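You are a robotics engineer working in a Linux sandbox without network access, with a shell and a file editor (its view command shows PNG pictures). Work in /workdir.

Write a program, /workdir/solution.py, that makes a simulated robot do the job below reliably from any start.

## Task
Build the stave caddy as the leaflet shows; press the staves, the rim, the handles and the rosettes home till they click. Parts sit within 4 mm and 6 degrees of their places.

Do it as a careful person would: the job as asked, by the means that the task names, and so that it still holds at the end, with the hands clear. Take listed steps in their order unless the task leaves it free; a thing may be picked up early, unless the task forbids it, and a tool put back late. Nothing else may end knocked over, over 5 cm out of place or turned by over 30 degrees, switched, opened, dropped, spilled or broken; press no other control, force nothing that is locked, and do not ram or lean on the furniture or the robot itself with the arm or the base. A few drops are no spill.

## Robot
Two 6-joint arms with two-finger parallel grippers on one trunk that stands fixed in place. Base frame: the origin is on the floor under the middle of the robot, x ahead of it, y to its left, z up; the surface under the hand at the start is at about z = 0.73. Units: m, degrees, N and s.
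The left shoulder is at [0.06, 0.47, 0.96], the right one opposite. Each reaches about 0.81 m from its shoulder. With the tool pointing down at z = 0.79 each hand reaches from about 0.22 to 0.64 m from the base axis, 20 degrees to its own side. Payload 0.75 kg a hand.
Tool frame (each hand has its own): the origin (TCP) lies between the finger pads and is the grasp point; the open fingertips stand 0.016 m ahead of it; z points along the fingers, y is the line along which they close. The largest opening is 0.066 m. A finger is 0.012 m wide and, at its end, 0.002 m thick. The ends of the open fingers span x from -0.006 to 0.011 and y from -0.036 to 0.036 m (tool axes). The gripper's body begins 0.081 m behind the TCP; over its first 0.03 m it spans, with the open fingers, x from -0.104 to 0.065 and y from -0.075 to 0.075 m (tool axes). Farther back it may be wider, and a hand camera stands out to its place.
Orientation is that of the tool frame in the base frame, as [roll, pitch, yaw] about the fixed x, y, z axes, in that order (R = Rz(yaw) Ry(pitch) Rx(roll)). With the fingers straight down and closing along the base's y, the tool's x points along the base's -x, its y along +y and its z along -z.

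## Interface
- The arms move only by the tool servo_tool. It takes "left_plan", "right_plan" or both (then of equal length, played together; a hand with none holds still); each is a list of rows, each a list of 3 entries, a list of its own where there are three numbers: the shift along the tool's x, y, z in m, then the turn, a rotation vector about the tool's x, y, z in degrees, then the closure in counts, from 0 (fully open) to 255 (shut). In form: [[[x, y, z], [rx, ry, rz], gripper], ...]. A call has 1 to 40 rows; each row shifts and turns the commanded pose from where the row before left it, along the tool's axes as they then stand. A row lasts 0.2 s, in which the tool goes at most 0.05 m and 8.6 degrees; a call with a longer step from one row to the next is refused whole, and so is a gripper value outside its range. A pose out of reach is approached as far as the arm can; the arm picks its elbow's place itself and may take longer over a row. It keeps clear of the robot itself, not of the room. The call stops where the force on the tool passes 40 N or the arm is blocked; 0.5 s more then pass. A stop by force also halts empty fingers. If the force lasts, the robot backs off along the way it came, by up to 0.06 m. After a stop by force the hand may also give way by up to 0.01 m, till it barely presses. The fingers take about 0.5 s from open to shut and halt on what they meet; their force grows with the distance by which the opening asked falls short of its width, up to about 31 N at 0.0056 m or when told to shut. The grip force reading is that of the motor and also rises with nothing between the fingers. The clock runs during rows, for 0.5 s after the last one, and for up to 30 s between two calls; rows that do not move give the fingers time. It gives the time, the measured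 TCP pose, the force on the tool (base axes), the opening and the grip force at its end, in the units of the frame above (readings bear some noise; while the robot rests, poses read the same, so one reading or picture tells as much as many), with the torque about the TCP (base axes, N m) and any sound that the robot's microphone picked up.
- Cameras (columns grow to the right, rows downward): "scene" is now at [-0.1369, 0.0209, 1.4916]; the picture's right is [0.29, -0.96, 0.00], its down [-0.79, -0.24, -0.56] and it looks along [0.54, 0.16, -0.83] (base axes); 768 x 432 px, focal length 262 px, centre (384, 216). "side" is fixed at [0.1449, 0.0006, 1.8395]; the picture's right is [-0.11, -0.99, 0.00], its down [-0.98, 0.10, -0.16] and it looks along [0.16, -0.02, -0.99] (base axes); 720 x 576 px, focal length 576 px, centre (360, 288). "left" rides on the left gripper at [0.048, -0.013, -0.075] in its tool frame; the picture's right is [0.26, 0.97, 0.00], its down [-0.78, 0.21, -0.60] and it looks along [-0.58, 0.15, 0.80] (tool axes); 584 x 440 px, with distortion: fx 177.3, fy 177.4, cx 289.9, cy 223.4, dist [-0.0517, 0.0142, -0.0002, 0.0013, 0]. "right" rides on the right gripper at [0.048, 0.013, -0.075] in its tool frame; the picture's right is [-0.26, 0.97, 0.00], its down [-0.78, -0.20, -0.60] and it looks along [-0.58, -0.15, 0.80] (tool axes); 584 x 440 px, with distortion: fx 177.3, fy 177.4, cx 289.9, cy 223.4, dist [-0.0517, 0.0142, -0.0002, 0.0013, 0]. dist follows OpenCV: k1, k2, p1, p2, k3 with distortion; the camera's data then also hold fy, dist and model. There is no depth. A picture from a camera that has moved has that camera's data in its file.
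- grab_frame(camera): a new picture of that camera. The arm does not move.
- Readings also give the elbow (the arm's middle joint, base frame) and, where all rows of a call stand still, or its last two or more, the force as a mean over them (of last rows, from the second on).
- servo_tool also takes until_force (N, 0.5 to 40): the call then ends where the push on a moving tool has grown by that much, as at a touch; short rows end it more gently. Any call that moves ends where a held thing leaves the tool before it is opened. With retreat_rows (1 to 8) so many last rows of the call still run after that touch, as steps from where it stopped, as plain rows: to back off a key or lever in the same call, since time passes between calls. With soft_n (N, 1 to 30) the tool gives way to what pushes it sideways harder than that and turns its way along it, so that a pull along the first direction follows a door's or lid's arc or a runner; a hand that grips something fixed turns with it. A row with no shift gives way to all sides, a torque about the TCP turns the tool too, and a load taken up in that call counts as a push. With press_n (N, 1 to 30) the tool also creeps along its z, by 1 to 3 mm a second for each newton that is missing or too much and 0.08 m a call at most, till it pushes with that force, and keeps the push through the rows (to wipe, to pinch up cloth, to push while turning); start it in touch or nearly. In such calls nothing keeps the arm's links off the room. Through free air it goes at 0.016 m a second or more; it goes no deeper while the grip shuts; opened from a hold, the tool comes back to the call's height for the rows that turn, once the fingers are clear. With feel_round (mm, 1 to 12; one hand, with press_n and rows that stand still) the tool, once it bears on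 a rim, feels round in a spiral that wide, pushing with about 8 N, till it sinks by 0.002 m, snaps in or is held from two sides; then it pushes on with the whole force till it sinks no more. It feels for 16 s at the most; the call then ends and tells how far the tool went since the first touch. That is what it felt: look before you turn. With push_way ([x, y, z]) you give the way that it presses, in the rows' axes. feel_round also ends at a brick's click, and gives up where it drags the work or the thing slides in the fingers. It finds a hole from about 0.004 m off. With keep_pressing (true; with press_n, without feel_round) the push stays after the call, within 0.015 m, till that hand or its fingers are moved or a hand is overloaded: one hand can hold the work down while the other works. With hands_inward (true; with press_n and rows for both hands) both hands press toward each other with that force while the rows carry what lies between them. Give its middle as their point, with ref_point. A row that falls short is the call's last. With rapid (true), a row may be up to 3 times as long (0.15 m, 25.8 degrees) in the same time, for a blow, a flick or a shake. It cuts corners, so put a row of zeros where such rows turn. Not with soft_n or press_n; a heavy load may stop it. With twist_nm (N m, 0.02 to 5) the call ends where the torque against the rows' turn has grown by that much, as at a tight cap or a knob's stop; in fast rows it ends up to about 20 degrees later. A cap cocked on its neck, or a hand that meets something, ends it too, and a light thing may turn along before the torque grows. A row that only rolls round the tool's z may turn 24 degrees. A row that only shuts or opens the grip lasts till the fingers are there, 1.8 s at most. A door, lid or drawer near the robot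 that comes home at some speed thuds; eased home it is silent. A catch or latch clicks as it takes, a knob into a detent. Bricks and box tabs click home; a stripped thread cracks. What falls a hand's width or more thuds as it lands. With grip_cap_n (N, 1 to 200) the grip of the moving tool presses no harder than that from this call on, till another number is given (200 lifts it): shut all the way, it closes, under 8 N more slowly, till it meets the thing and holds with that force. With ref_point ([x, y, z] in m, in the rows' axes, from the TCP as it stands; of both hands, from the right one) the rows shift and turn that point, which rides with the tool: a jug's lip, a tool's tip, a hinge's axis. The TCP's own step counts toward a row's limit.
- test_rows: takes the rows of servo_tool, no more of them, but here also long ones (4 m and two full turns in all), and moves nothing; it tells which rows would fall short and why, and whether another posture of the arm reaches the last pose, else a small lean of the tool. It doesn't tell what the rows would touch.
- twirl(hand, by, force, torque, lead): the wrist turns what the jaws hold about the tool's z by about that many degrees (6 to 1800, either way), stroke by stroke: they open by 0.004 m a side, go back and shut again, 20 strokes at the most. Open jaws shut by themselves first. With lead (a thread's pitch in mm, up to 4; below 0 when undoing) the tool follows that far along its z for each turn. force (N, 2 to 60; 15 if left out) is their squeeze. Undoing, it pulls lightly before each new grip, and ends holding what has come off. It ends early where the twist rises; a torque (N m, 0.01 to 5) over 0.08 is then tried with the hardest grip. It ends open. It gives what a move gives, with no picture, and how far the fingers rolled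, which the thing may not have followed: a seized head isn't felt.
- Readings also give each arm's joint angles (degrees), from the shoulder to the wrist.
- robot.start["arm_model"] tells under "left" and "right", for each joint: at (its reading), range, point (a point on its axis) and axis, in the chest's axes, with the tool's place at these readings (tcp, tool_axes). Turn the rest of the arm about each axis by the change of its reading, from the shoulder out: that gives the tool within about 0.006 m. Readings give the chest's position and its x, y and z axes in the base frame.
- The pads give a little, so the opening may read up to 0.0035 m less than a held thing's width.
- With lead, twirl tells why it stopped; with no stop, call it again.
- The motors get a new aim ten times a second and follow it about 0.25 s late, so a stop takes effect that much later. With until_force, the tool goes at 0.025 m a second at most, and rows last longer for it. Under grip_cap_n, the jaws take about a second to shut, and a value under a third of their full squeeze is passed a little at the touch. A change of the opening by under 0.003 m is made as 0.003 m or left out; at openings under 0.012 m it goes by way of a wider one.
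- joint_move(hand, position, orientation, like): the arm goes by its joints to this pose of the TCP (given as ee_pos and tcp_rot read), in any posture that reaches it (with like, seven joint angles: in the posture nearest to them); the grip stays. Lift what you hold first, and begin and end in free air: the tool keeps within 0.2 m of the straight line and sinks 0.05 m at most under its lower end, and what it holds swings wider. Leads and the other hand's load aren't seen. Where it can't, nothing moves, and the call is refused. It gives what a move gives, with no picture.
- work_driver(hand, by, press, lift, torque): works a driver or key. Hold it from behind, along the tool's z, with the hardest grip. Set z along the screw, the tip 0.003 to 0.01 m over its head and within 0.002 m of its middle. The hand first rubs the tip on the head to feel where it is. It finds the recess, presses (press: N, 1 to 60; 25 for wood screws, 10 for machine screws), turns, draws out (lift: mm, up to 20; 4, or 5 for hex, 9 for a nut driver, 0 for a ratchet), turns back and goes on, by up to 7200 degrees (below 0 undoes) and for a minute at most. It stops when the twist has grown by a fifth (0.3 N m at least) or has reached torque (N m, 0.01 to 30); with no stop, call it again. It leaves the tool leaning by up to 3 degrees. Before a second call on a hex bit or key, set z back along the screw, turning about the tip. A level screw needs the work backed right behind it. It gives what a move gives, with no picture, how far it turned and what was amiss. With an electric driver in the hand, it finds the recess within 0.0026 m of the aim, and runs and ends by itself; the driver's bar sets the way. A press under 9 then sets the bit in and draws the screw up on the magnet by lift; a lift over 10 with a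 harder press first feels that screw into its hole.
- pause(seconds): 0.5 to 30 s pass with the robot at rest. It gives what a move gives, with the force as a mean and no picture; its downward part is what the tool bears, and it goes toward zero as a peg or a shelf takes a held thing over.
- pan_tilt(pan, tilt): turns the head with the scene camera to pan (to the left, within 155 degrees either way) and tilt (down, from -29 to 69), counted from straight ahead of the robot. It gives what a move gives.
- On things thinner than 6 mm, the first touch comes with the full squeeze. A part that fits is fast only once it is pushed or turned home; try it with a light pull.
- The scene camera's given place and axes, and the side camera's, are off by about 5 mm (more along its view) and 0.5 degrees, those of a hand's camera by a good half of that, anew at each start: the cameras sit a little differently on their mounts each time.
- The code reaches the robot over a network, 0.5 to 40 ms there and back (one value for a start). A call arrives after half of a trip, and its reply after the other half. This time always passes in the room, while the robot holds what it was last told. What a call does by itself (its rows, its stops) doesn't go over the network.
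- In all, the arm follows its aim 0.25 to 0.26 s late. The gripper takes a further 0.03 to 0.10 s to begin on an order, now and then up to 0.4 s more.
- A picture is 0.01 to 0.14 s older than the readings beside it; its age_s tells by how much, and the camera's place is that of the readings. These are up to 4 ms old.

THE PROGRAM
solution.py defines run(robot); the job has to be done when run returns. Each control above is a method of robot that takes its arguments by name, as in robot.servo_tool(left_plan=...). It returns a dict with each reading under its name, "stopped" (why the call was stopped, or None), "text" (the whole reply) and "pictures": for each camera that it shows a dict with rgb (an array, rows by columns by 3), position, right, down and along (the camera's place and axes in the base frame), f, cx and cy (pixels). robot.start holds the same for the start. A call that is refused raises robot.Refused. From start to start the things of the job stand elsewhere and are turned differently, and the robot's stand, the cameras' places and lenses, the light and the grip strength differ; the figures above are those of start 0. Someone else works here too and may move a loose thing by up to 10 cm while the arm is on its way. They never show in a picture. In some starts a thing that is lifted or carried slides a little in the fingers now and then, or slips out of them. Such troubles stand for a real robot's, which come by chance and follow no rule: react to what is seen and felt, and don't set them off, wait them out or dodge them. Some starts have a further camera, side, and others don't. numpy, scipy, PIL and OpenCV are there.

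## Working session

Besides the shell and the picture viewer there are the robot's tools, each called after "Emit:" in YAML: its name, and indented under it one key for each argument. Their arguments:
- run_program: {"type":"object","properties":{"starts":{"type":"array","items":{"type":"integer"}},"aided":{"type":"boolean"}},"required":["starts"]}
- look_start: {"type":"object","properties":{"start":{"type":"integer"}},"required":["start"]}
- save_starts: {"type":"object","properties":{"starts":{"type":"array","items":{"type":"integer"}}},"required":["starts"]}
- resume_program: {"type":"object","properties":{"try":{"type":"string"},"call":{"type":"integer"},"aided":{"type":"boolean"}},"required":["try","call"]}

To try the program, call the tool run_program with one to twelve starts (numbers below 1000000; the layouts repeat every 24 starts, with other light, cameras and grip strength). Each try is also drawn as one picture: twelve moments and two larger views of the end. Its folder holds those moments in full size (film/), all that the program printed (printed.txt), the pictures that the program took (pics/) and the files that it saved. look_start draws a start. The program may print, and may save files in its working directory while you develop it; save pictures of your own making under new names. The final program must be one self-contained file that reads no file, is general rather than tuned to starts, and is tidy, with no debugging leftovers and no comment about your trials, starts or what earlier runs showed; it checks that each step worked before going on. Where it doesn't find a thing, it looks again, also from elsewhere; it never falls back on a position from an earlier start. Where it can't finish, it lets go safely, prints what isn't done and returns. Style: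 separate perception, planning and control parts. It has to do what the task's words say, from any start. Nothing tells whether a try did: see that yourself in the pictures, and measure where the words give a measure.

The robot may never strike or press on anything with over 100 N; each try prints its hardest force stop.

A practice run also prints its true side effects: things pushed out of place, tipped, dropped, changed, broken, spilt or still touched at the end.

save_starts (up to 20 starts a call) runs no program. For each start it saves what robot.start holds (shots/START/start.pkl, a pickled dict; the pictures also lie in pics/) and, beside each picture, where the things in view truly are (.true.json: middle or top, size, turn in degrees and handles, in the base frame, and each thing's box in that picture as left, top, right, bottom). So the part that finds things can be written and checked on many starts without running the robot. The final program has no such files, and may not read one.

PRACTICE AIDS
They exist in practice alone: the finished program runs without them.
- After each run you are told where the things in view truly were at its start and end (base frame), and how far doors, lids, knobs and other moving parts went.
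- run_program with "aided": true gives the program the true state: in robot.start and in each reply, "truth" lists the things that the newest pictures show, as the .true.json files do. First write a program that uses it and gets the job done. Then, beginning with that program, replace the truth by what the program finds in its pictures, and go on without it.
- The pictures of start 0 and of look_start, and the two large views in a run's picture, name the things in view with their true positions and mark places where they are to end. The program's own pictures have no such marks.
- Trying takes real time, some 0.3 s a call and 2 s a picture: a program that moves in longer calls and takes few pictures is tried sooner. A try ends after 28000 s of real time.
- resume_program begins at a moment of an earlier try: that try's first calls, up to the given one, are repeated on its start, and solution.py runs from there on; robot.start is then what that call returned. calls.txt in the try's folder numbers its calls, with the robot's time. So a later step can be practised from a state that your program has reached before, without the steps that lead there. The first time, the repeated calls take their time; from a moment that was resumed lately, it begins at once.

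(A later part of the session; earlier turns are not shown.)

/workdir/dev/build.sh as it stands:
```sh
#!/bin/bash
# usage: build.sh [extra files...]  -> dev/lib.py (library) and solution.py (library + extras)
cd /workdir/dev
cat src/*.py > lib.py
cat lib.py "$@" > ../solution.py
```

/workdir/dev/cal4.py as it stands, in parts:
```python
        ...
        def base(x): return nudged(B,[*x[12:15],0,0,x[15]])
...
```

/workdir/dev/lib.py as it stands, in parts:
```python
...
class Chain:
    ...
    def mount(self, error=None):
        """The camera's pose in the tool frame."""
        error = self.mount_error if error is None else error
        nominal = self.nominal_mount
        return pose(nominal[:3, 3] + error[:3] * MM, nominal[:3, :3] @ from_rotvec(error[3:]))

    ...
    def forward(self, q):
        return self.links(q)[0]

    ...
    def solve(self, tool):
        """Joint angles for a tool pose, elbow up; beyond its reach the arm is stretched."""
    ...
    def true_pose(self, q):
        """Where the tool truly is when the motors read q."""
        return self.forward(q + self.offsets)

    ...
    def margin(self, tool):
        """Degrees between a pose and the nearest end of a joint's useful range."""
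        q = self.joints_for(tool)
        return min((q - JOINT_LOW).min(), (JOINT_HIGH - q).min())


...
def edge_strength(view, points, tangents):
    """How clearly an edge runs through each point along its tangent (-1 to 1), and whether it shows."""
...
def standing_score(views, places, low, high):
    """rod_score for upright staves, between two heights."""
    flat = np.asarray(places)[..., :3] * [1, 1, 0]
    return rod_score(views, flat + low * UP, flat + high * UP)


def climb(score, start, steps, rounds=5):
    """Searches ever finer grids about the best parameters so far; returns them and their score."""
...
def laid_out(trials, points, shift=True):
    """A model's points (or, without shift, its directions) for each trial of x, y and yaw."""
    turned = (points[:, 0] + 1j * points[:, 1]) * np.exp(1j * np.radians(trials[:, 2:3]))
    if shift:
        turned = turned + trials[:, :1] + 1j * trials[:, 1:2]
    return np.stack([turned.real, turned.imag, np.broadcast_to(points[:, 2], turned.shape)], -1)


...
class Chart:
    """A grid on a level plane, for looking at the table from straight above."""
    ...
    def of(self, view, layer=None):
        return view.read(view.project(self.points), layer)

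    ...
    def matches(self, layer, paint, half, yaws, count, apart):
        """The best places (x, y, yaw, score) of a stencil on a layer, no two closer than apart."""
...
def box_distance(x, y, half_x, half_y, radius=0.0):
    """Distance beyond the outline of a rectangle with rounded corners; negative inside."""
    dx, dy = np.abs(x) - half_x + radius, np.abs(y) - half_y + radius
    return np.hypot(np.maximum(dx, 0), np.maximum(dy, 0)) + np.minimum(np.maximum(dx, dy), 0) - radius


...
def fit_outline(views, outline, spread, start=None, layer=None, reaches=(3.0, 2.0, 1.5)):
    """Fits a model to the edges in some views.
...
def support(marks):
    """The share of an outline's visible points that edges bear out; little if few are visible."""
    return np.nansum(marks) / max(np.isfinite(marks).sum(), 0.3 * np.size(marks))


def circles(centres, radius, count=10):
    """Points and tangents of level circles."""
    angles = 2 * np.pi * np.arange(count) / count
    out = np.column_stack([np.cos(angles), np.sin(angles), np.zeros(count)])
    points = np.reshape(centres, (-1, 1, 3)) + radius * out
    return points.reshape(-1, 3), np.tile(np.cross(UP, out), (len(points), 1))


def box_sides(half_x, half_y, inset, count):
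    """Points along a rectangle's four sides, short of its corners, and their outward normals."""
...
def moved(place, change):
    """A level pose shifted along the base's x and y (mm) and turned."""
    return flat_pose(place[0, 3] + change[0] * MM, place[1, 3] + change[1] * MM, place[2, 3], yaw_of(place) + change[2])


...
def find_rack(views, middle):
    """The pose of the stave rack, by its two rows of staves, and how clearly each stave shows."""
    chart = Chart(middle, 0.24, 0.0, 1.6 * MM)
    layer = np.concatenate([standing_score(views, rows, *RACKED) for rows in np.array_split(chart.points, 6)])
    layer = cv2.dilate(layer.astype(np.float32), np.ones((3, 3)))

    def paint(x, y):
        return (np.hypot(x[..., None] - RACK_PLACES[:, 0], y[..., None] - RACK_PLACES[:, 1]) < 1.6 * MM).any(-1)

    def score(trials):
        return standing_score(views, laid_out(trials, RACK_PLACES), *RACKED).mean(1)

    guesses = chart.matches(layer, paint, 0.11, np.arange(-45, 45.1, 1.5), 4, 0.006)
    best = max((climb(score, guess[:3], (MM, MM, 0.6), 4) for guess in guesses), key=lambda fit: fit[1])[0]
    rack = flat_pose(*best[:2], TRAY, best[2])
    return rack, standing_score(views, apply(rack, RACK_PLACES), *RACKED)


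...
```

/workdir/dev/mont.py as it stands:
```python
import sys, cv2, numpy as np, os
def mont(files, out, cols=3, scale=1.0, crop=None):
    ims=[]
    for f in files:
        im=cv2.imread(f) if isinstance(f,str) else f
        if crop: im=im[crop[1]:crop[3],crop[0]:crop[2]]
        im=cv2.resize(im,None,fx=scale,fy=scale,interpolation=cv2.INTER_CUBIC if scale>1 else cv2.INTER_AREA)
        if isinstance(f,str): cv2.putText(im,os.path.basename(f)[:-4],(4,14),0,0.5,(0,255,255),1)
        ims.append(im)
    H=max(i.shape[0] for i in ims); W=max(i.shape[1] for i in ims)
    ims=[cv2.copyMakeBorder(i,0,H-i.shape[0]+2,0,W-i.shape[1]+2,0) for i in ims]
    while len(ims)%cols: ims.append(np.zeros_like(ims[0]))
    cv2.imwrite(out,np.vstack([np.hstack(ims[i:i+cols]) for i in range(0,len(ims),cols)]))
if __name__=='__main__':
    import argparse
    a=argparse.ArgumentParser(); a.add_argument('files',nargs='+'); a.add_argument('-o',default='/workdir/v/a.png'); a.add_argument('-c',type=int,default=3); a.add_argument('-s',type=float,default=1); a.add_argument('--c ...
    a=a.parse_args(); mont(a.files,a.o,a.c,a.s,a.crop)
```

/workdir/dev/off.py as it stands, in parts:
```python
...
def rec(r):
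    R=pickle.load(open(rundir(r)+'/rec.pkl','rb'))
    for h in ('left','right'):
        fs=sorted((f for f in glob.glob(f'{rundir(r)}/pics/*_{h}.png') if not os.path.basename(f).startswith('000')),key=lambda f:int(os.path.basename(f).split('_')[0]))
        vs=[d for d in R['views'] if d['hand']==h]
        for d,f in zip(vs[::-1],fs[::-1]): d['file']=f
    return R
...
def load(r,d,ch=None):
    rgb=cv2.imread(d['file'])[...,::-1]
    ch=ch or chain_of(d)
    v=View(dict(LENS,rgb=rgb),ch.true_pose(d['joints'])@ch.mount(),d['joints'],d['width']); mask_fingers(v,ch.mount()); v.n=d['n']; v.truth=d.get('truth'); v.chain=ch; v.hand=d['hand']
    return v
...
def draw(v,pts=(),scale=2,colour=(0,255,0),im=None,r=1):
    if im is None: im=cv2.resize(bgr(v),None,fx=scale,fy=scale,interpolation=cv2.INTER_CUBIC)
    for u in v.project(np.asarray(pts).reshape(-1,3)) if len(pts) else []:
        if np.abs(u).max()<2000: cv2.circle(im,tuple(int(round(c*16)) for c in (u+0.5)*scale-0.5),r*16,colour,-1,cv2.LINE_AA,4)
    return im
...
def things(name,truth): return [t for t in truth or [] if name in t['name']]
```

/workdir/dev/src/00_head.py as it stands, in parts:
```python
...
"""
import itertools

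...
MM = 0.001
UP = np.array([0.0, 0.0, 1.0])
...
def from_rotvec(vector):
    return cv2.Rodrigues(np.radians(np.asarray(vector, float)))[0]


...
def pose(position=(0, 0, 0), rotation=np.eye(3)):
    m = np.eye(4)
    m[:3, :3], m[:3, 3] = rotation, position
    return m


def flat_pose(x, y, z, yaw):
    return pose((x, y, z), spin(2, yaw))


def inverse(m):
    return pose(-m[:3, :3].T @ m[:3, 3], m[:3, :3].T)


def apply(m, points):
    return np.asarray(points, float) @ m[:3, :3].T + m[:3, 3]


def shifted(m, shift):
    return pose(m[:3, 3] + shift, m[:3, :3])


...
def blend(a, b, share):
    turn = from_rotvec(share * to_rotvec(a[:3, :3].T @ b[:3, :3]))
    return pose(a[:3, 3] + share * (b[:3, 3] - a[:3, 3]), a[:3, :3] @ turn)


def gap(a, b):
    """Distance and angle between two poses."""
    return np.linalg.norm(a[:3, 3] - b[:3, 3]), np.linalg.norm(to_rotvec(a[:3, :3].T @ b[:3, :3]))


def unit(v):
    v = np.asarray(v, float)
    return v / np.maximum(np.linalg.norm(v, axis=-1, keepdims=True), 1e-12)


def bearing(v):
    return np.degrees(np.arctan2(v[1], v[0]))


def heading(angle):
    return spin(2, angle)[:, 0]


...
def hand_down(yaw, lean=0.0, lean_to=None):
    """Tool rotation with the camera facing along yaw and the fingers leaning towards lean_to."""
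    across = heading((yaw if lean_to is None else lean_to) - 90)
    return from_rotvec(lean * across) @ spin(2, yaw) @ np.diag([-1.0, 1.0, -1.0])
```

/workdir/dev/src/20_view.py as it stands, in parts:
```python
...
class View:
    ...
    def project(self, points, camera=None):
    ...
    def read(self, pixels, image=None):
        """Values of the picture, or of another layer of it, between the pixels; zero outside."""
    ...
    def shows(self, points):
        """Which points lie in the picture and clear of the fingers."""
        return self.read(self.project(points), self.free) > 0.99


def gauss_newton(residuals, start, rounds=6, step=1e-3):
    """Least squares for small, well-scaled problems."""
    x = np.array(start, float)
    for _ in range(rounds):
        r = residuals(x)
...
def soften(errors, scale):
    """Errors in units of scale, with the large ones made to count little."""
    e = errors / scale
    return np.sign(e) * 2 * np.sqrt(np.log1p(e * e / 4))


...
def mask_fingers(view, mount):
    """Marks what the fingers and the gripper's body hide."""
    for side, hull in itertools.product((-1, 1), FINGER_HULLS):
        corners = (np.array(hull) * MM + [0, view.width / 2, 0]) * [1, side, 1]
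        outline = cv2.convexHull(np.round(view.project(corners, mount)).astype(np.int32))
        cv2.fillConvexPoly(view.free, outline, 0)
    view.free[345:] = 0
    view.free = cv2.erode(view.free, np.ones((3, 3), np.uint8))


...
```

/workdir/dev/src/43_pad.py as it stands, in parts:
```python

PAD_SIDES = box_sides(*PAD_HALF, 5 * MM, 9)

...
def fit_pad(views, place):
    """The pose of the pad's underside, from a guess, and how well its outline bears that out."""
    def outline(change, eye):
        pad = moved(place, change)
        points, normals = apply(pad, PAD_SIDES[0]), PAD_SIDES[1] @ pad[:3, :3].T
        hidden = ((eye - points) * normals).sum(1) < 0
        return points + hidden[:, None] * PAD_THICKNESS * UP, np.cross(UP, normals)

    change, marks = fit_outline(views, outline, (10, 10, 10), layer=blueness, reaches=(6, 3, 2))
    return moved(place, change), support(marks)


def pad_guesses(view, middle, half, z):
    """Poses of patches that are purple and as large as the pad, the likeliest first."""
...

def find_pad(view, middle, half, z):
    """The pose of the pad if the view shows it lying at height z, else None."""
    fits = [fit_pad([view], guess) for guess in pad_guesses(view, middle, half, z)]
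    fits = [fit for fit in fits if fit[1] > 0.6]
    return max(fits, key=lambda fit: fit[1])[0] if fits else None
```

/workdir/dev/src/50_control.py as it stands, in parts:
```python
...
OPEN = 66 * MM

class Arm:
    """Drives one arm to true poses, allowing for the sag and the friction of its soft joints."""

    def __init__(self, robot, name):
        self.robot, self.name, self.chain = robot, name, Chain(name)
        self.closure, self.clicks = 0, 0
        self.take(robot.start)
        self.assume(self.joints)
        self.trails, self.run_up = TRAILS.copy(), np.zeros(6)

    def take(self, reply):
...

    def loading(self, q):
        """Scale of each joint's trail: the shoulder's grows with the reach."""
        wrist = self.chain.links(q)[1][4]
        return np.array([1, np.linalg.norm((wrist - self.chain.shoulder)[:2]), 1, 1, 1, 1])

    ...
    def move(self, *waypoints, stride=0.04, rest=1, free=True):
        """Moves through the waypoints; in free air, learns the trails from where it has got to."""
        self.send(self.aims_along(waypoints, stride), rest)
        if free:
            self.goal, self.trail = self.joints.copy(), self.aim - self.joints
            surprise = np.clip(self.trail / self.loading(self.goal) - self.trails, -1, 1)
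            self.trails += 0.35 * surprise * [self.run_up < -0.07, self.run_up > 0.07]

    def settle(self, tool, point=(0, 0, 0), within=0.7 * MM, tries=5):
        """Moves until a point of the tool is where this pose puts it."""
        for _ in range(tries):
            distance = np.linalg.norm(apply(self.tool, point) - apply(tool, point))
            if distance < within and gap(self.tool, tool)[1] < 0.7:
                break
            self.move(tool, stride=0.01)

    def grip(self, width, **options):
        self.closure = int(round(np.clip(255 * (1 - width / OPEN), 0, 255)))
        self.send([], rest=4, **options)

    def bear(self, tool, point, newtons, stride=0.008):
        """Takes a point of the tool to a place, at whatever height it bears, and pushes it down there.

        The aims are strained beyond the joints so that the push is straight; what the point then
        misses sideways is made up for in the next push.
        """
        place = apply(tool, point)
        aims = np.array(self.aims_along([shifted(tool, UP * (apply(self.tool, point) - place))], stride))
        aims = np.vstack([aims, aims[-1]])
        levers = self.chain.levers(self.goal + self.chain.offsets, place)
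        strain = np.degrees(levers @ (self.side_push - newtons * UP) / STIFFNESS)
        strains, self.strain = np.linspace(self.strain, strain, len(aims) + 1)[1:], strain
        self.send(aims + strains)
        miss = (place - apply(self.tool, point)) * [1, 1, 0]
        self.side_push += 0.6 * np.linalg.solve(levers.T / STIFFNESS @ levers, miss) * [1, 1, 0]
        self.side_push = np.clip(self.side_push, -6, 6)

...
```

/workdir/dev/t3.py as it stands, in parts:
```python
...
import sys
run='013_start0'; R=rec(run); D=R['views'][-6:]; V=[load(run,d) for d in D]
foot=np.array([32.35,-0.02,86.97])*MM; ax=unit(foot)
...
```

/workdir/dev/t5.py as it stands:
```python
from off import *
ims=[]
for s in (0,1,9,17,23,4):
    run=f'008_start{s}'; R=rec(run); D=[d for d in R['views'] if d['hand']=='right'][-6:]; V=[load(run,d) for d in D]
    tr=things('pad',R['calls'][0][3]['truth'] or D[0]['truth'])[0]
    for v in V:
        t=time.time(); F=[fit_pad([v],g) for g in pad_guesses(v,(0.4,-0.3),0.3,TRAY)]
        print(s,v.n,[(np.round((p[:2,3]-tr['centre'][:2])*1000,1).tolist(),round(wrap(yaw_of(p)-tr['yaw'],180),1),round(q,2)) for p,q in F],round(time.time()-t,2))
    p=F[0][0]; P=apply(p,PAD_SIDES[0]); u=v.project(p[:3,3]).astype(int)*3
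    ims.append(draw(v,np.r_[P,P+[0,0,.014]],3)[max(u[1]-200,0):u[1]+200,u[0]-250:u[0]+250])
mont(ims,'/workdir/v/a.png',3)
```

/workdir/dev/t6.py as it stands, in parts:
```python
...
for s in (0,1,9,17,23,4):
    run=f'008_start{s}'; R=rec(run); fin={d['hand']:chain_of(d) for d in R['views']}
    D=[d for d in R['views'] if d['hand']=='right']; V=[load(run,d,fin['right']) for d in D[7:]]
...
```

View /workdir/v/a.png

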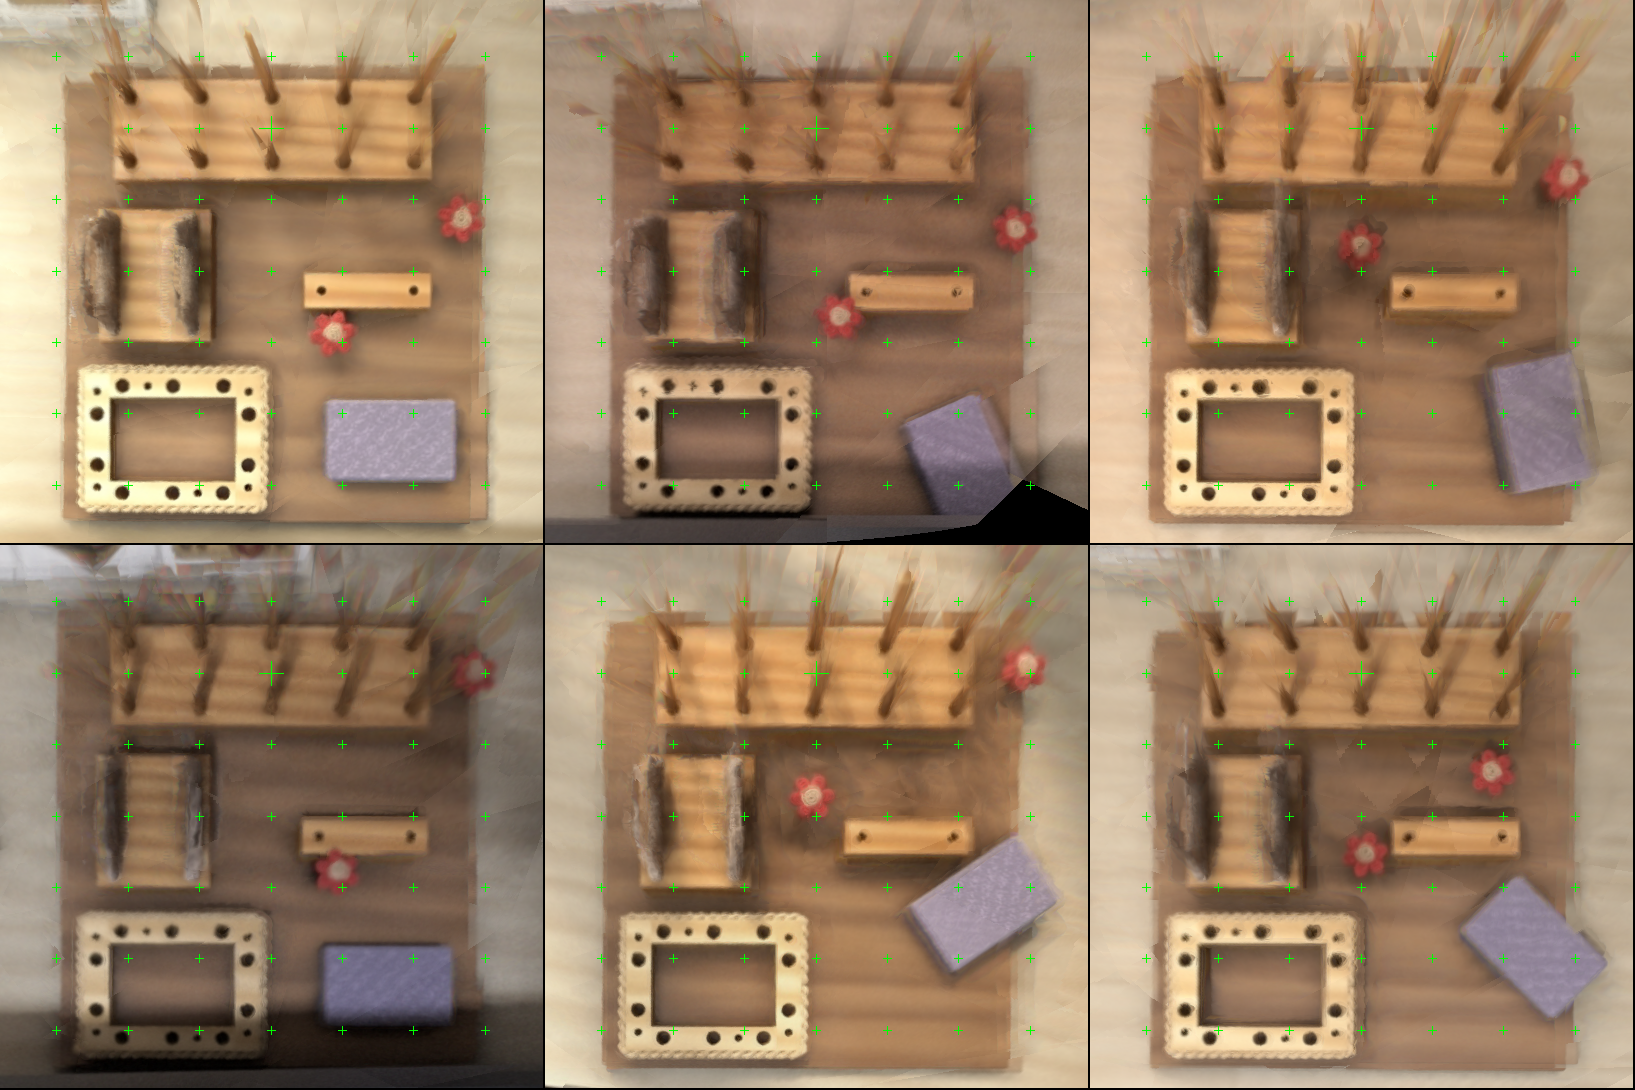

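```bash
cd /workdir/dev; cat > src/05_kit.py <<'EOF'


# ======================================================================================
# The kit, as the leaflet shows it
# ======================================================================================

def rectangle(x, y, z=0.0):
    return np.array([(x, y, z), (-x, y, z), (-x, -y, z), (x, -y, z)], float) * MM


TABLE, TRAY = 0.730, 0.738
BASE_HALF, BASE_TOP = (68 * MM, 52 * MM), 0.748
STAVE_HOLES = np.vstack([rectangle(36, 38), rectangle(54, 18), rectangle(0, 38)[::2]])
HOLE_RADIUS, HOLE_DEPTH = 4.65 * MM, 12 * MM
PAD_HALF, PAD_THICKNESS, PAD_ROUNDING = (46 * MM, 29 * MM), 14 * MM, 4 * MM
STAVE_LENGTH, STAVE_RADIUS, STAVE_END_RADIUS, STAVE_TAPER = 96 * MM, 4.5 * MM, 3 * MM, 3 * MM
STAVE_TOP = BASE_TOP - HOLE_DEPTH + STAVE_LENGTH
BAND_ORDER = ("black", "cream", "pink", "brown")
HANDLE_HOLES = rectangle(54, 34)
ROSETTE_HOLES = rectangle(18, 38)[1::2]
RIM_HOLES = np.vstack([STAVE_HOLES, HANDLE_HOLES, ROSETTE_HOLES])
RIM_THICKNESS = 12 * MM
ROSETTE_RADIUS, ROSETTE_FACE = 15 * MM, 18 * MM

# The right tray's fixed racks, in the frame of the stave rack.
RACK_PLACES = np.array([(x, y, 0) for x in (-22.5, 22.5) for y in (100, 50, 0, -50, -100)]) * MM
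HANDLE_RACK, ROSETTE_RACK = flat_pose(-0.103, 0.082, 0, 0), flat_pose(-0.114, -0.0675, 0, 0)
RACK_HEIGHT = 20 * MM
EOF
cat > src/42_staves.py <<'EOF'


# ======================================================================================
# Perception: the parts
# ======================================================================================

RACKED = (TRAY + RACK_HEIGHT + 4 * MM, TRAY + STAVE_LENGTH - STAVE_TAPER)


def find_rack(views, middle):
    """The pose of the stave rack, by its two rows of staves, and how clearly each stave shows."""
    chart = Chart(middle, 0.24, 0.0, 1.6 * MM)
    layer = np.concatenate([standing_score(views, rows, *RACKED) for rows in np.array_split(chart.points, 6)])
    layer = cv2.dilate(layer.astype(np.float32), np.ones((3, 3)))

    def paint(x, y):
        return (np.hypot(x[..., None] - RACK_PLACES[:, 0], y[..., None] - RACK_PLACES[:, 1]) < 1.6 * MM).any(-1)

    def score(trials):
        return standing_score(views, laid_out(trials, RACK_PLACES), *RACKED).mean(1)

    guesses = chart.matches(layer, paint, 0.11, np.arange(-45, 45.1, 1.5), 4, 0.006)
    best = max((climb(score, guess[:3], (MM, MM, 0.6), 4) for guess in guesses), key=lambda fit: fit[1])[0]
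    rack = flat_pose(*best[:2], TRAY, best[2])
    return rack, standing_score(views, apply(rack, RACK_PLACES), *RACKED)


def stave_outline(eye, feet, tops, bare, with_foot=False):
    """Points and tangents of staves as seen from the eye: the sides, from the share bare of their
    length up, then the top face and, if wanted, the near half of the foot."""
    feet, tops = np.asarray(feet)[..., None, :], np.asarray(tops)[..., None, :]
    axis = unit(tops - feet)
    side = unit(np.cross(axis, tops - eye))
    front = np.cross(axis, side)
    centres = feet + np.linspace(bare, 0.92, 6)[:, None] * (tops - feet)
    points = [centres + STAVE_RADIUS * side, centres - STAVE_RADIUS * side]
    tangents = [np.broadcast_to(axis, centres.shape)] * 2
    arcs = [(tops, STAVE_END_RADIUS, np.arange(0, 360, 36))]
    if with_foot:
        arcs.append((feet + STAVE_TAPER * axis, STAVE_RADIUS, np.linspace(-50, 50, 8)))
    for centre, radius, angles in arcs:
        cos, sin = np.cos(np.radians(angles))[:, None], np.sin(np.radians(angles))[:, None]
        points.append(centre + radius * (cos * front + sin * side))
        tangents.append(cos * side - sin * front)
    return np.concatenate(points, -2), np.concatenate(tangents, -2)


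def fit_stave(view, ends, grid, spread, bare, with_foot=False):
    """The foot and the top of a stave whose ends(parameters) are nearly known, and the fit's support."""
    def outline(parameters, eye):
        return stave_outline(eye, *ends(parameters), bare, with_foot)

    trials = np.array(list(itertools.product(*grid)), float)
    scores = edge_strength(view, *outline(trials, view.eye))[0].mean(1) - 0.01 * (soften(trials / spread, 1) ** 2).sum(1)
    parameters, marks = fit_outline([view], outline, spread, trials[scores.argmax()], reaches=(2.0, 1.5))
    return *ends(parameters), support(marks)


def sight_standing_stave(view, foot):
    """Foot, top and support of an upright stave near this foot."""
    def ends(shift):
        place = foot + shift @ np.eye(3)[:2] * MM
        return place, place + STAVE_LENGTH * UP

    return fit_stave(view, ends, [np.arange(-9, 9.1, 0.75)] * 2, (6, 6), 0.3)


def sight_held_stave(view, tool, foot, top):
    """Foot, top and support of the stave in the fingers; it may have swung in them or slid."""
    across = tool[:3, 1]
    along = unit(np.cross(across, UP))

    def ends(p):
        upper = top + p[..., 2:] @ np.array([along, across, UP]) * MM
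        lower = foot + p[..., :2] @ np.array([along, across]) * MM
        return upper + STAVE_LENGTH * unit(lower - upper), upper

    view = copy.copy(view)
    view.free = np.ones_like(view.free)
    grid = [np.arange(-24, 24.1, 1), np.arange(-5, 5.1, 1), np.arange(-4, 4.1, 1), [0], np.arange(-14, 6.1, 2)]
    return fit_stave(view, ends, grid, (6, 2, 1.5, 0.5, 1), 0.06, with_foot=True)
EOF
sed -i 's/^import itertools/import copy\nimport itertools/' src/00_head.py
python3 - <<'EOF'
s=open('src/00_head.py').read()
s=s.rstrip()+"\n"; open('src/00_head.py','w').write(s)
s=open('src/43_pad.py').read()
s=s.replace("PAD_SIDES = box_sides(*PAD_HALF, 5 * MM, 9)","PAD_CORE = box_sides(*np.subtract(PAD_HALF, PAD_ROUNDING), 2 * MM, 9)")
a=s.index("        points, normals = apply(pad"); b=s.index("    change, marks")
s=s[:a]+'''        points, normals = apply(pad, PAD_CORE[0]), PAD_CORE[1] @ pad[:3, :3].T
        far = ((eye - points) * normals).sum(1) < 0
        points[:, 2] += np.where(far, PAD_THICKNESS - PAD_ROUNDING, PAD_ROUNDING)
        tangents = np.cross(UP, normals)
        return points + PAD_ROUNDING * unit(np.cross(tangents, eye - points)), tangents

'''+s[b:]
s=s[:s.index("def find_pad")]+'''def find_pads(view, middle, half, z):
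    """Poses at which the view seems to show the pad lying at height z, the likeliest first."""
    fits = sorted((fit_pad([view], guess) for guess in pad_guesses(view, middle, half, z)), key=lambda fit: -fit[1])
    return [place for place, backing in fits if backing > 0.6]


def redness(view):
    if "red" not in view.cache:
        view.cache["red"] = np.log(view.rgb + 10) @ np.float32([100, -170, 70])
    return view.cache["red"]


def find_rosettes(view, middle, half, z):
    """The middles of the red rosettes whose faces are at height z."""
    chart = Chart(middle, half, z, 1.5 * MM)
    layer = view.shows(chart.points) * np.clip(chart.of(view, redness(view)), 0, 70)

    def paint(x, y):
        r = np.hypot(x, y) / ROSETTE_RADIUS
        petals, heart, around = (r > 0.5) & (r < 0.85), r < 0.25, (r > 1.2) & (r < 1.6)
        return petals / petals.sum() - 0.4 * heart / heart.sum() - 0.6 * around / around.sum()

    return [np.array([x, y, z]) for x, y, _, score in chart.matches(layer, paint, 0.025, [0], 4, 0.025) if score > 25]
'''
open('src/43_pad.py','w').write(s)
s=open('src/20_view.py').read()
s=s.replace('''        return self.read(self.project(points), self.free) > 0.99
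''','''        return self.read(self.project(points), self.free) > 0.99

    def hide(self, corners, camera=None):
        """Marks what a convex body with these corners hides."""
        pixels = np.clip(np.round(self.project(corners, camera)), -1e4, 1e4).astype(np.int32)
        cv2.fillConvexPoly(self.free, cv2.convexHull(pixels), 0)
''')
s=s.replace('''        corners = (np.array(hull) * MM + [0, view.width / 2, 0]) * [1, side, 1]
        outline = cv2.convexHull(np.round(view.project(corners, mount)).astype(np.int32))
        cv2.fillConvexPoly(view.free, outline, 0)
''','''        view.hide((np.array(hull) * MM + [0, view.width / 2, 0]) * [1, side, 1], mount)
''')
open('src/20_view.py','w').write(s)
EOF
cat > src/48_caddy.py <<'EOF'


def fit_caddy(views, place, standing):
    """The base's pose, from a guess, by its free holes and the staves that stand in the others.

    Returns the pose, the fit's support, and the support for each hole or its stave.
    """
    views = [copy.copy(view) for view in views]
    for view in views:
        view.free = view.free.copy()
        view.hide(apply(place, np.vstack([rectangle(46, 29, 0), rectangle(44, 27, 14)])))

    def outline(change, eye):
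        holes = apply(moved(place, change), STAVE_HOLES)
        staves = stave_outline(eye, holes - HOLE_DEPTH * UP, holes + (STAVE_LENGTH - HOLE_DEPTH) * UP, 0.3)
        rings = circles(holes, HOLE_RADIUS, 22)
        return [np.where(standing[:, None, None], stave, ring.reshape(stave.shape)).reshape(-1, 3)
                for stave, ring in zip(staves, rings)]

    change, marks = fit_outline(views, outline, (10, 10, 10))
    each = marks.reshape(len(views), len(STAVE_HOLES), -1).swapaxes(0, 1)
    return moved(place, change), support(marks), np.array([support(m) for m in each])
EOF
cat > src/60_plan.py <<'EOF'


# ======================================================================================
# Planning
# ======================================================================================

SAFE_HEIGHT = 0.875
FINGERTIP = 16.6 * MM
# Cross-sections of a finger: z, the span of x, and the span of y from its inner face (mm).
FINGER_SECTIONS = np.array([(16.6, -6, 6, 0, 2), (5, -7, 10, 0, 7), (-10, -12, 14, 2, 14), (-26, -18, 18, 4, 22),
                            (-45, -25, 27, 6, 30), (-65, -30, 27, 6, 42)])
# The gripper's rail, its camera and what stands out behind: spans of x, y and z (mm).
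BODY_BOXES = [((-30, 30), (-75, 75), (-111, -81)), ((0, 68), (-36, 36), (-120, -72)),
              ((-104, 0), (-36, 36), (-120, -81)), ((-45, 45), (-45, 45), (-220, -120))]


@functools.lru_cache(None)
def hand_points(width):
    """Points on the surface of a hand with this opening, in the tool frame."""
    points = []
    for z in np.r_[np.linspace(16.6, -14, 9), -20, -26, -35, -45, -55, -65]:
        x0, x1, y0, y1 = (np.interp(-z, -FINGER_SECTIONS[:, 0], column) for column in FINGER_SECTIONS.T[1:])
        ring = [(x0, y0), (x0, (y0 + y1) / 2), (0.5 * x0, y1), (0, y1), (0.5 * x1, y1), (x1, (y0 + y1) / 2), (x1, y0), (0, y0)]
        points += [(x, side * (y + width / MM / 2), z) for x, y in ring for side in (-1, 1)]
    for box in BODY_BOXES:
        points += itertools.product(*(np.linspace(low, high, int((high - low) / 16) + 2) for low, high in box))
    return np.array(points) * MM


class Block:
    """Something to keep clear of: an upright prism with rounded corners, hollow if it has a wall."""

    def __init__(self, place, half, top, radius=0.0, wall=None):
        self.inward, self.half, self.top, self.radius, self.wall = inverse(place), half, top, radius, wall

    def distance(self, points):
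        local = apply(self.inward, points)
        aside = box_distance(local[..., 0], local[..., 1], *self.half, self.radius)
        if self.wall:
            aside = np.abs(aside + self.wall / 2) - self.wall / 2
        above = points[..., 2] - self.top
        return np.hypot(np.maximum(aside, 0), np.maximum(above, 0)) + np.minimum(np.maximum(aside, above), 0)


def post(point, radius, top):
    return Block(pose(point), (radius, radius), top, radius)


PLATFORM = Block(pose(), (0.183, 0.7), 0.845)


def clearance(tool, width, blocks):
    points = apply(tool, hand_points(width))
    return min(block.distance(points).min() for block in [PLATFORM, *blocks])


def ease(chain, tool, width, blocks=(), lift=0.0):
    """How well a pose suits the arm, also when lifted: up to 1 with reach and room to spare, below 0 without."""
    reach = min(chain.margin(tool), chain.margin(shifted(tool, lift * UP)), 10) / 10
    if reach < -1:
        return reach - 10
    room = min(clearance(tool, width, blocks) / (6 * MM), 1)
    return 0.8 * min(reach, room) + 0.1 * (reach + room)


def best_transfer(chain, grips, width, starts, ends):
    """The easiest way to take a part from one place to another.

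    grips are tool poses in the part's frame, each with a price. starts and ends each hold the part's
    poses that are as good as one another, the blocks there and the lift needed.
    Returns the ease, the grip and the part's poses at the start and at the end.
    """
    plans = []
    for grip, price in grips:
        chosen = [max(((ease(chain, place @ grip, width, blocks, lift) - 0.05 * twist(chain, place @ grip), place)
                       for place in places), key=lambda choice: choice[0]) for places, blocks, lift in (starts, ends)]
        eases = [choice[0] for choice in chosen]
        plans.append((0.8 * min(eases) + 0.1 * sum(eases) - price, grip, chosen[0][1], chosen[1][1]))
    return max(plans, key=lambda plan: plan[0])


def twist(chain, tool):
    """How far the wrist is rolled, in quarter turns."""
    return np.abs(chain.solve(tool)[[3, 5]]).sum() / 90


def either_way(place):
    return [place, place @ flat_pose(0, 0, 0, 180)]


def grip_at(place, rotation, point):
    """The tool pose with this rotation that has a point of the tool at a place."""
    return pose(place - rotation @ point, rotation)


def lowest_corner(lean):
    """The fingertips' lowest point in a hand that leans."""
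    return np.array([6 * MM * np.clip(lean / 3, -1, 1), 0, FINGERTIP])


def viewpoint(chain, target, distance, turn=0.0, lean=0.0, side=0.0, floor=SAFE_HEIGHT):
    """A tool pose from which the camera has the target in its clear view; None if there is none."""
    out = bearing(target - chain.shoulder)
    for back, extra in itertools.product((0, 0.03, 0.06, 0.1), sorted(range(-32, 60, 4), key=lambda e: abs(e - 1))):
        rotation = from_rotvec(side * heading(out)) @ hand_down(out + turn, lean + extra, out)
        eye = target - (distance + back) * rotation @ unit([-0.1, 0, 1])
        tool = pose(eye - rotation @ chain.mount()[:3, 3], rotation)
        if tool[2, 3] > floor and eye[0] > 0.2 and chain.margin(tool) > 3:
            return tool
    return None


def work_spot(points, room, base):
    """Where both arms reach the base best, and a spot farther out for turning it on the way."""
    labels, _ = ndimage.label(room > 0.04)
    own = labels == labels.ravel()[np.linalg.norm((points - base[:3, 3])[..., :2], axis=-1).argmin()]

    def nearest(ideal, wanted):
        cost = np.linalg.norm(points[..., :2] - ideal, axis=-1) + 3 * np.maximum(wanted - room, 0) + ~own
        return flat_pose(*points.reshape(-1, 3)[cost.argmin(), :2], BASE_TOP, -10)

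    spot = nearest((0.31, -0.02), 0.072)
    return spot, nearest(spot[:2, 3] + (0.09, 0), 0.088)


def plan_haul(chain, start, end):
    """Grip, opening and ease for hauling the base by two fingertips set into two of its holes."""
    plans = []
    for (a, b), lean in itertools.product(itertools.permutations(STAVE_HOLES, 2), (41, 36, 31)):
        width = round(np.linalg.norm(b - a) - 2 * MM, 4)
        if 0.03 < width < 0.06:
            grip = grip_at((a + b) / 2, hand_down(bearing(b - a) - 90, lean), lowest_corner(lean))
            tools = [blend(start, end, share) @ grip for share in (0, 0.5, 1)]
            worst = min(ease(chain, tool, width, lift=0.03) for tool in tools)
            price = (41 - lean) / 40 + 0.3 * (width < 0.05) + 0.1 * max(twist(chain, tool) for tool in tools)
            plans.append((min(worst, 0.6) - price, grip, width, worst))
    return max(plans, key=lambda plan: plan[0])[1:]


def pad_grips():
    """Grips across the pad's width, with the fingertips just above its underside."""
    return [(grip_at(np.array([x, 0, 3]) * MM, hand_down(0, lean), lowest_corner(lean)), abs(lean) / 150 + abs(x) / 100)
            for x in (0, -12, 12, -24, 24) for lean in range(-30, 31, 6)]


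def stave_grip(chain, stations):
    """Tool poses, with one lean, for holding a stave by its top; stations hold top, opening, blocks and lift."""
    plans = []
    for lean in range(10, 46, 5):
        chosen = []
        for top, width, blocks, lift in stations:
            tools = [(pose(top - 5 * MM * UP, hand_down(bearing(top - chain.shoulder) + turn, lean)), abs(turn) / 150)
                     for turn in range(-36, 37, 9)]
            chosen.append(max(((ease(chain, tool, width, blocks, lift) - price, tool) for tool, price in tools),
                              key=lambda choice: choice[0]))
        plans.append((min(choice[0] for choice in chosen) - abs(lean - 15) / 100, [choice[1] for choice in chosen]))
    return max(plans, key=lambda plan: plan[0])
EOF
sed -i 's/^import itertools/import functools\nimport itertools/' src/00_head.py
python3 - <<'EOF'
s=open('src/50_control.py').read()
s=s.replace('''    def settle(self''','''    def travel(self, tool, height, width=None):
        """Rises to a height, crosses over without winding up the wrist, and comes down to a pose."""
        start, end = (shifted(m, max(height - m[2, 3], 0) * UP) for m in (self.target, tool))
        first, last = self.chain.solve(start), self.chain.solve(end)
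        count = int(np.abs(last - first).max() / 20) + 1
        over = [pose(blend(start, end, share)[:3, 3], self.chain.forward(first + share * (last - first))[:3, :3])
                for share in np.arange(1, count) / count]
        if width is not None:
            if gap(start, self.target)[0] > MM:
                self.move(start, rest=0, free=False)
            self.closure = closure_for(width)
        self.move(start, *over, end, tool)

    def settle(self''')
s=s.replace('''        self.closure = int(round(np.clip(255 * (1 - width / OPEN), 0, 255)))
''','''        self.closure = closure_for(width)
''')
s=s.replace('''

class Arm:''','''

def closure_for(width):
    return int(round(np.clip(255 * (1 - width / OPEN), 0, 255)))


class Arm:''')
s=s.replace('''    def loading(self''','''    def at(self, point):
        """Where a point of the tool is."""
        return apply(self.tool, point)

    def loading(self''')
s=s.replace("apply(self.tool, point) - place","self.at(point) - place").replace("place - apply(self.tool, point)","place - self.at(point)").replace("apply(self.tool, point) - apply(tool, point)","self.at(point) - apply(tool, point)")
open('src/50_control.py','w').write(s)
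EOF
./build.sh; python3 t5.py 2>&1| grep -v "\[\]" | sed 's/np.float64//g' | cut -c1-110 | head -30
```

```text
0 60 [([335.2, 258.1], (-82.8), (0.55))] 0.15
0 62 [([3.2, 5.3], (0.2), (0.97)), ([2.9, 52.2], (0.7), (0.38)), ([3.4, -46.1], (0.2), (0.17))] 0.13
0 66 [([347.6, 259.9], (-68.4), (0.43))] 0.13
0 68 [([346.9, 282.1], (27.6), (0.4)), ([366.6, 240.7], (-2.0), (0.25))] 0.13
0 70 [([3.4, 4.8], (0.2), (0.94)), ([387.0, 260.0], (-61.9), (0.55)), ([3.0, 52.3], (0.5), (0.36))] 0.14
Traceback (most recent call last):
  File "/workdir/dev/t5.py", line 9, in <module>
    p=F[0][0]; P=apply(p,PAD_SIDES[0]); u=v.project(p[:3,3]).astype(int)*3
                         ^^^^^^^^^
NameError: name 'PAD_SIDES' is not defined
```

```bash
cd /workdir/dev; cat > t5.py <<'EOF'
from off import *
import lib
for r in (0.0005,0.002,0.003,0.004):
  lib.PAD_ROUNDING=r; lib.PAD_CORE=box_sides(*np.subtract(PAD_HALF, r), 6*MM-r, 9); out=[]
  for s in (0,9,17,23,4):
    run=f'008_start{s}'; R=rec(run); D=[d for d in R['views'] if d['hand']=='right'][-6:]; V=[load(run,d) for d in D]
    tr=things('pad',R['calls'][0][3]['truth'] or D[0]['truth'])[0]
    for v in (V[1],V[-1]):
        p,q=fit_pad([v],flat_pose(*tr['centre'][:2],TRAY,tr['yaw'])); out.append(q)
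  print(r,np.array(out))
for s in (0,1,9,17,23,4):
    run=f'008_start{s}'; R=rec(run); D=[d for d in R['views'] if d['hand']=='right'][-6:]; V=[load(run,d) for d in D]
    print(s,[[np.round(p[:2]*1000).astype(int).tolist() for p in find_rosettes(v,(0.45,-0.35),0.25,0.756)] for v in V])
run='013_start0'; R=rec(run); D=R['views'][-6:]; V=[load(run,d) for d in D]; ims=[]
foot=np.array([32.35,-0.02,86.97])*MM; top=foot-unit(foot)*.096
for k,v in enumerate(V):
    T=v.chain.true_pose(v.joints); t=time.time()
    if k<2: f,tp,q=sight_standing_stave(v,np.array([.4775,-.1695,TRAY])); print(f*1000,q,time.time()-t)
    else: f,tp,q=sight_held_stave(v,T,apply(T,foot),apply(T,top)); print(apply(inverse(T),[f,tp]).ravel()*1000,q,time.time()-t)
    ims.append(draw(v,stave_outline(v.eye,f,tp,0.06,True)[0],4)[4*90:4*240,4*250:4*310])
mont(ims,'/workdir/v/a.png',6)
EOF
python3 t5.py
```

```text
0.0005 [0.04 0.44 0.89 0.25 0.8  0.84 0.74 0.78 1.   0.92]
0.002 [0.44 0.5  0.97 0.44 0.85 0.72 0.92 1.   1.   1.  ]
0.003 [0.44 0.5  1.   0.47 0.82 0.69 0.94 0.2  1.   0.97]
0.004 [0.44 0.39 1.   0.47 0.77 0.66 0.94 0.43 1.   0.97]
0 [[[357, -312], [438, -401]], [[359, -312], [438, -401]], [], [[438, -401]], [], [[359, -312], [440, -399]]]
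1 [[], [[387, -366], [326, -244]], [[324, -246], [386, -368]], [], [[390, -365]], []]
9 [[[570, -324], [618, -468]], [[618, -468]], [[570, -324], [620, -468]], [[570, -324], [620, -468]], [[570, -324], [621, -468]], [[620, -468]]]
17 [[[452, -524]], [[314, -426], [450, -526]], [], [[452, -524]], [[450, -524]], [[314, -428], [450, -526]]]
23 [[[501, -341]], [[610, -478], [501, -342]], [[501, -342], [610, -478]], [[501, -342], [612, -479]], [[612, -479], [503, -341]], [[501, -341], [610, -478]]]
4 [[[454, -249], [513, -336]], [[453, -248]], [[513, -335], [454, -248]], [[514, -336]], [], [[513, -335]]]
[ 479.26 -167.99  738.  ] 0.9012975692749023 0.07936334609985352
[ 480.64 -167.74  738.  ] 0.9726961309259589 0.07870626449584961
[38.08  0.5  82.26 -2.61 -0.03 -4.69] 0.7831705729166667 0.5228855609893799
[36.12  0.52 83.99 -3.18 -0.23 -3.59] 0.7666666666666667 0.33310580253601074
[35.73 -0.44 82.79 -2.04  0.05 -5.47] 0.7666666666666667 0.33972859382629395
[32.27  0.12 86.42 -5.1  -0.58 -2.01] 0.9328790028889974 0.364978551864624
```

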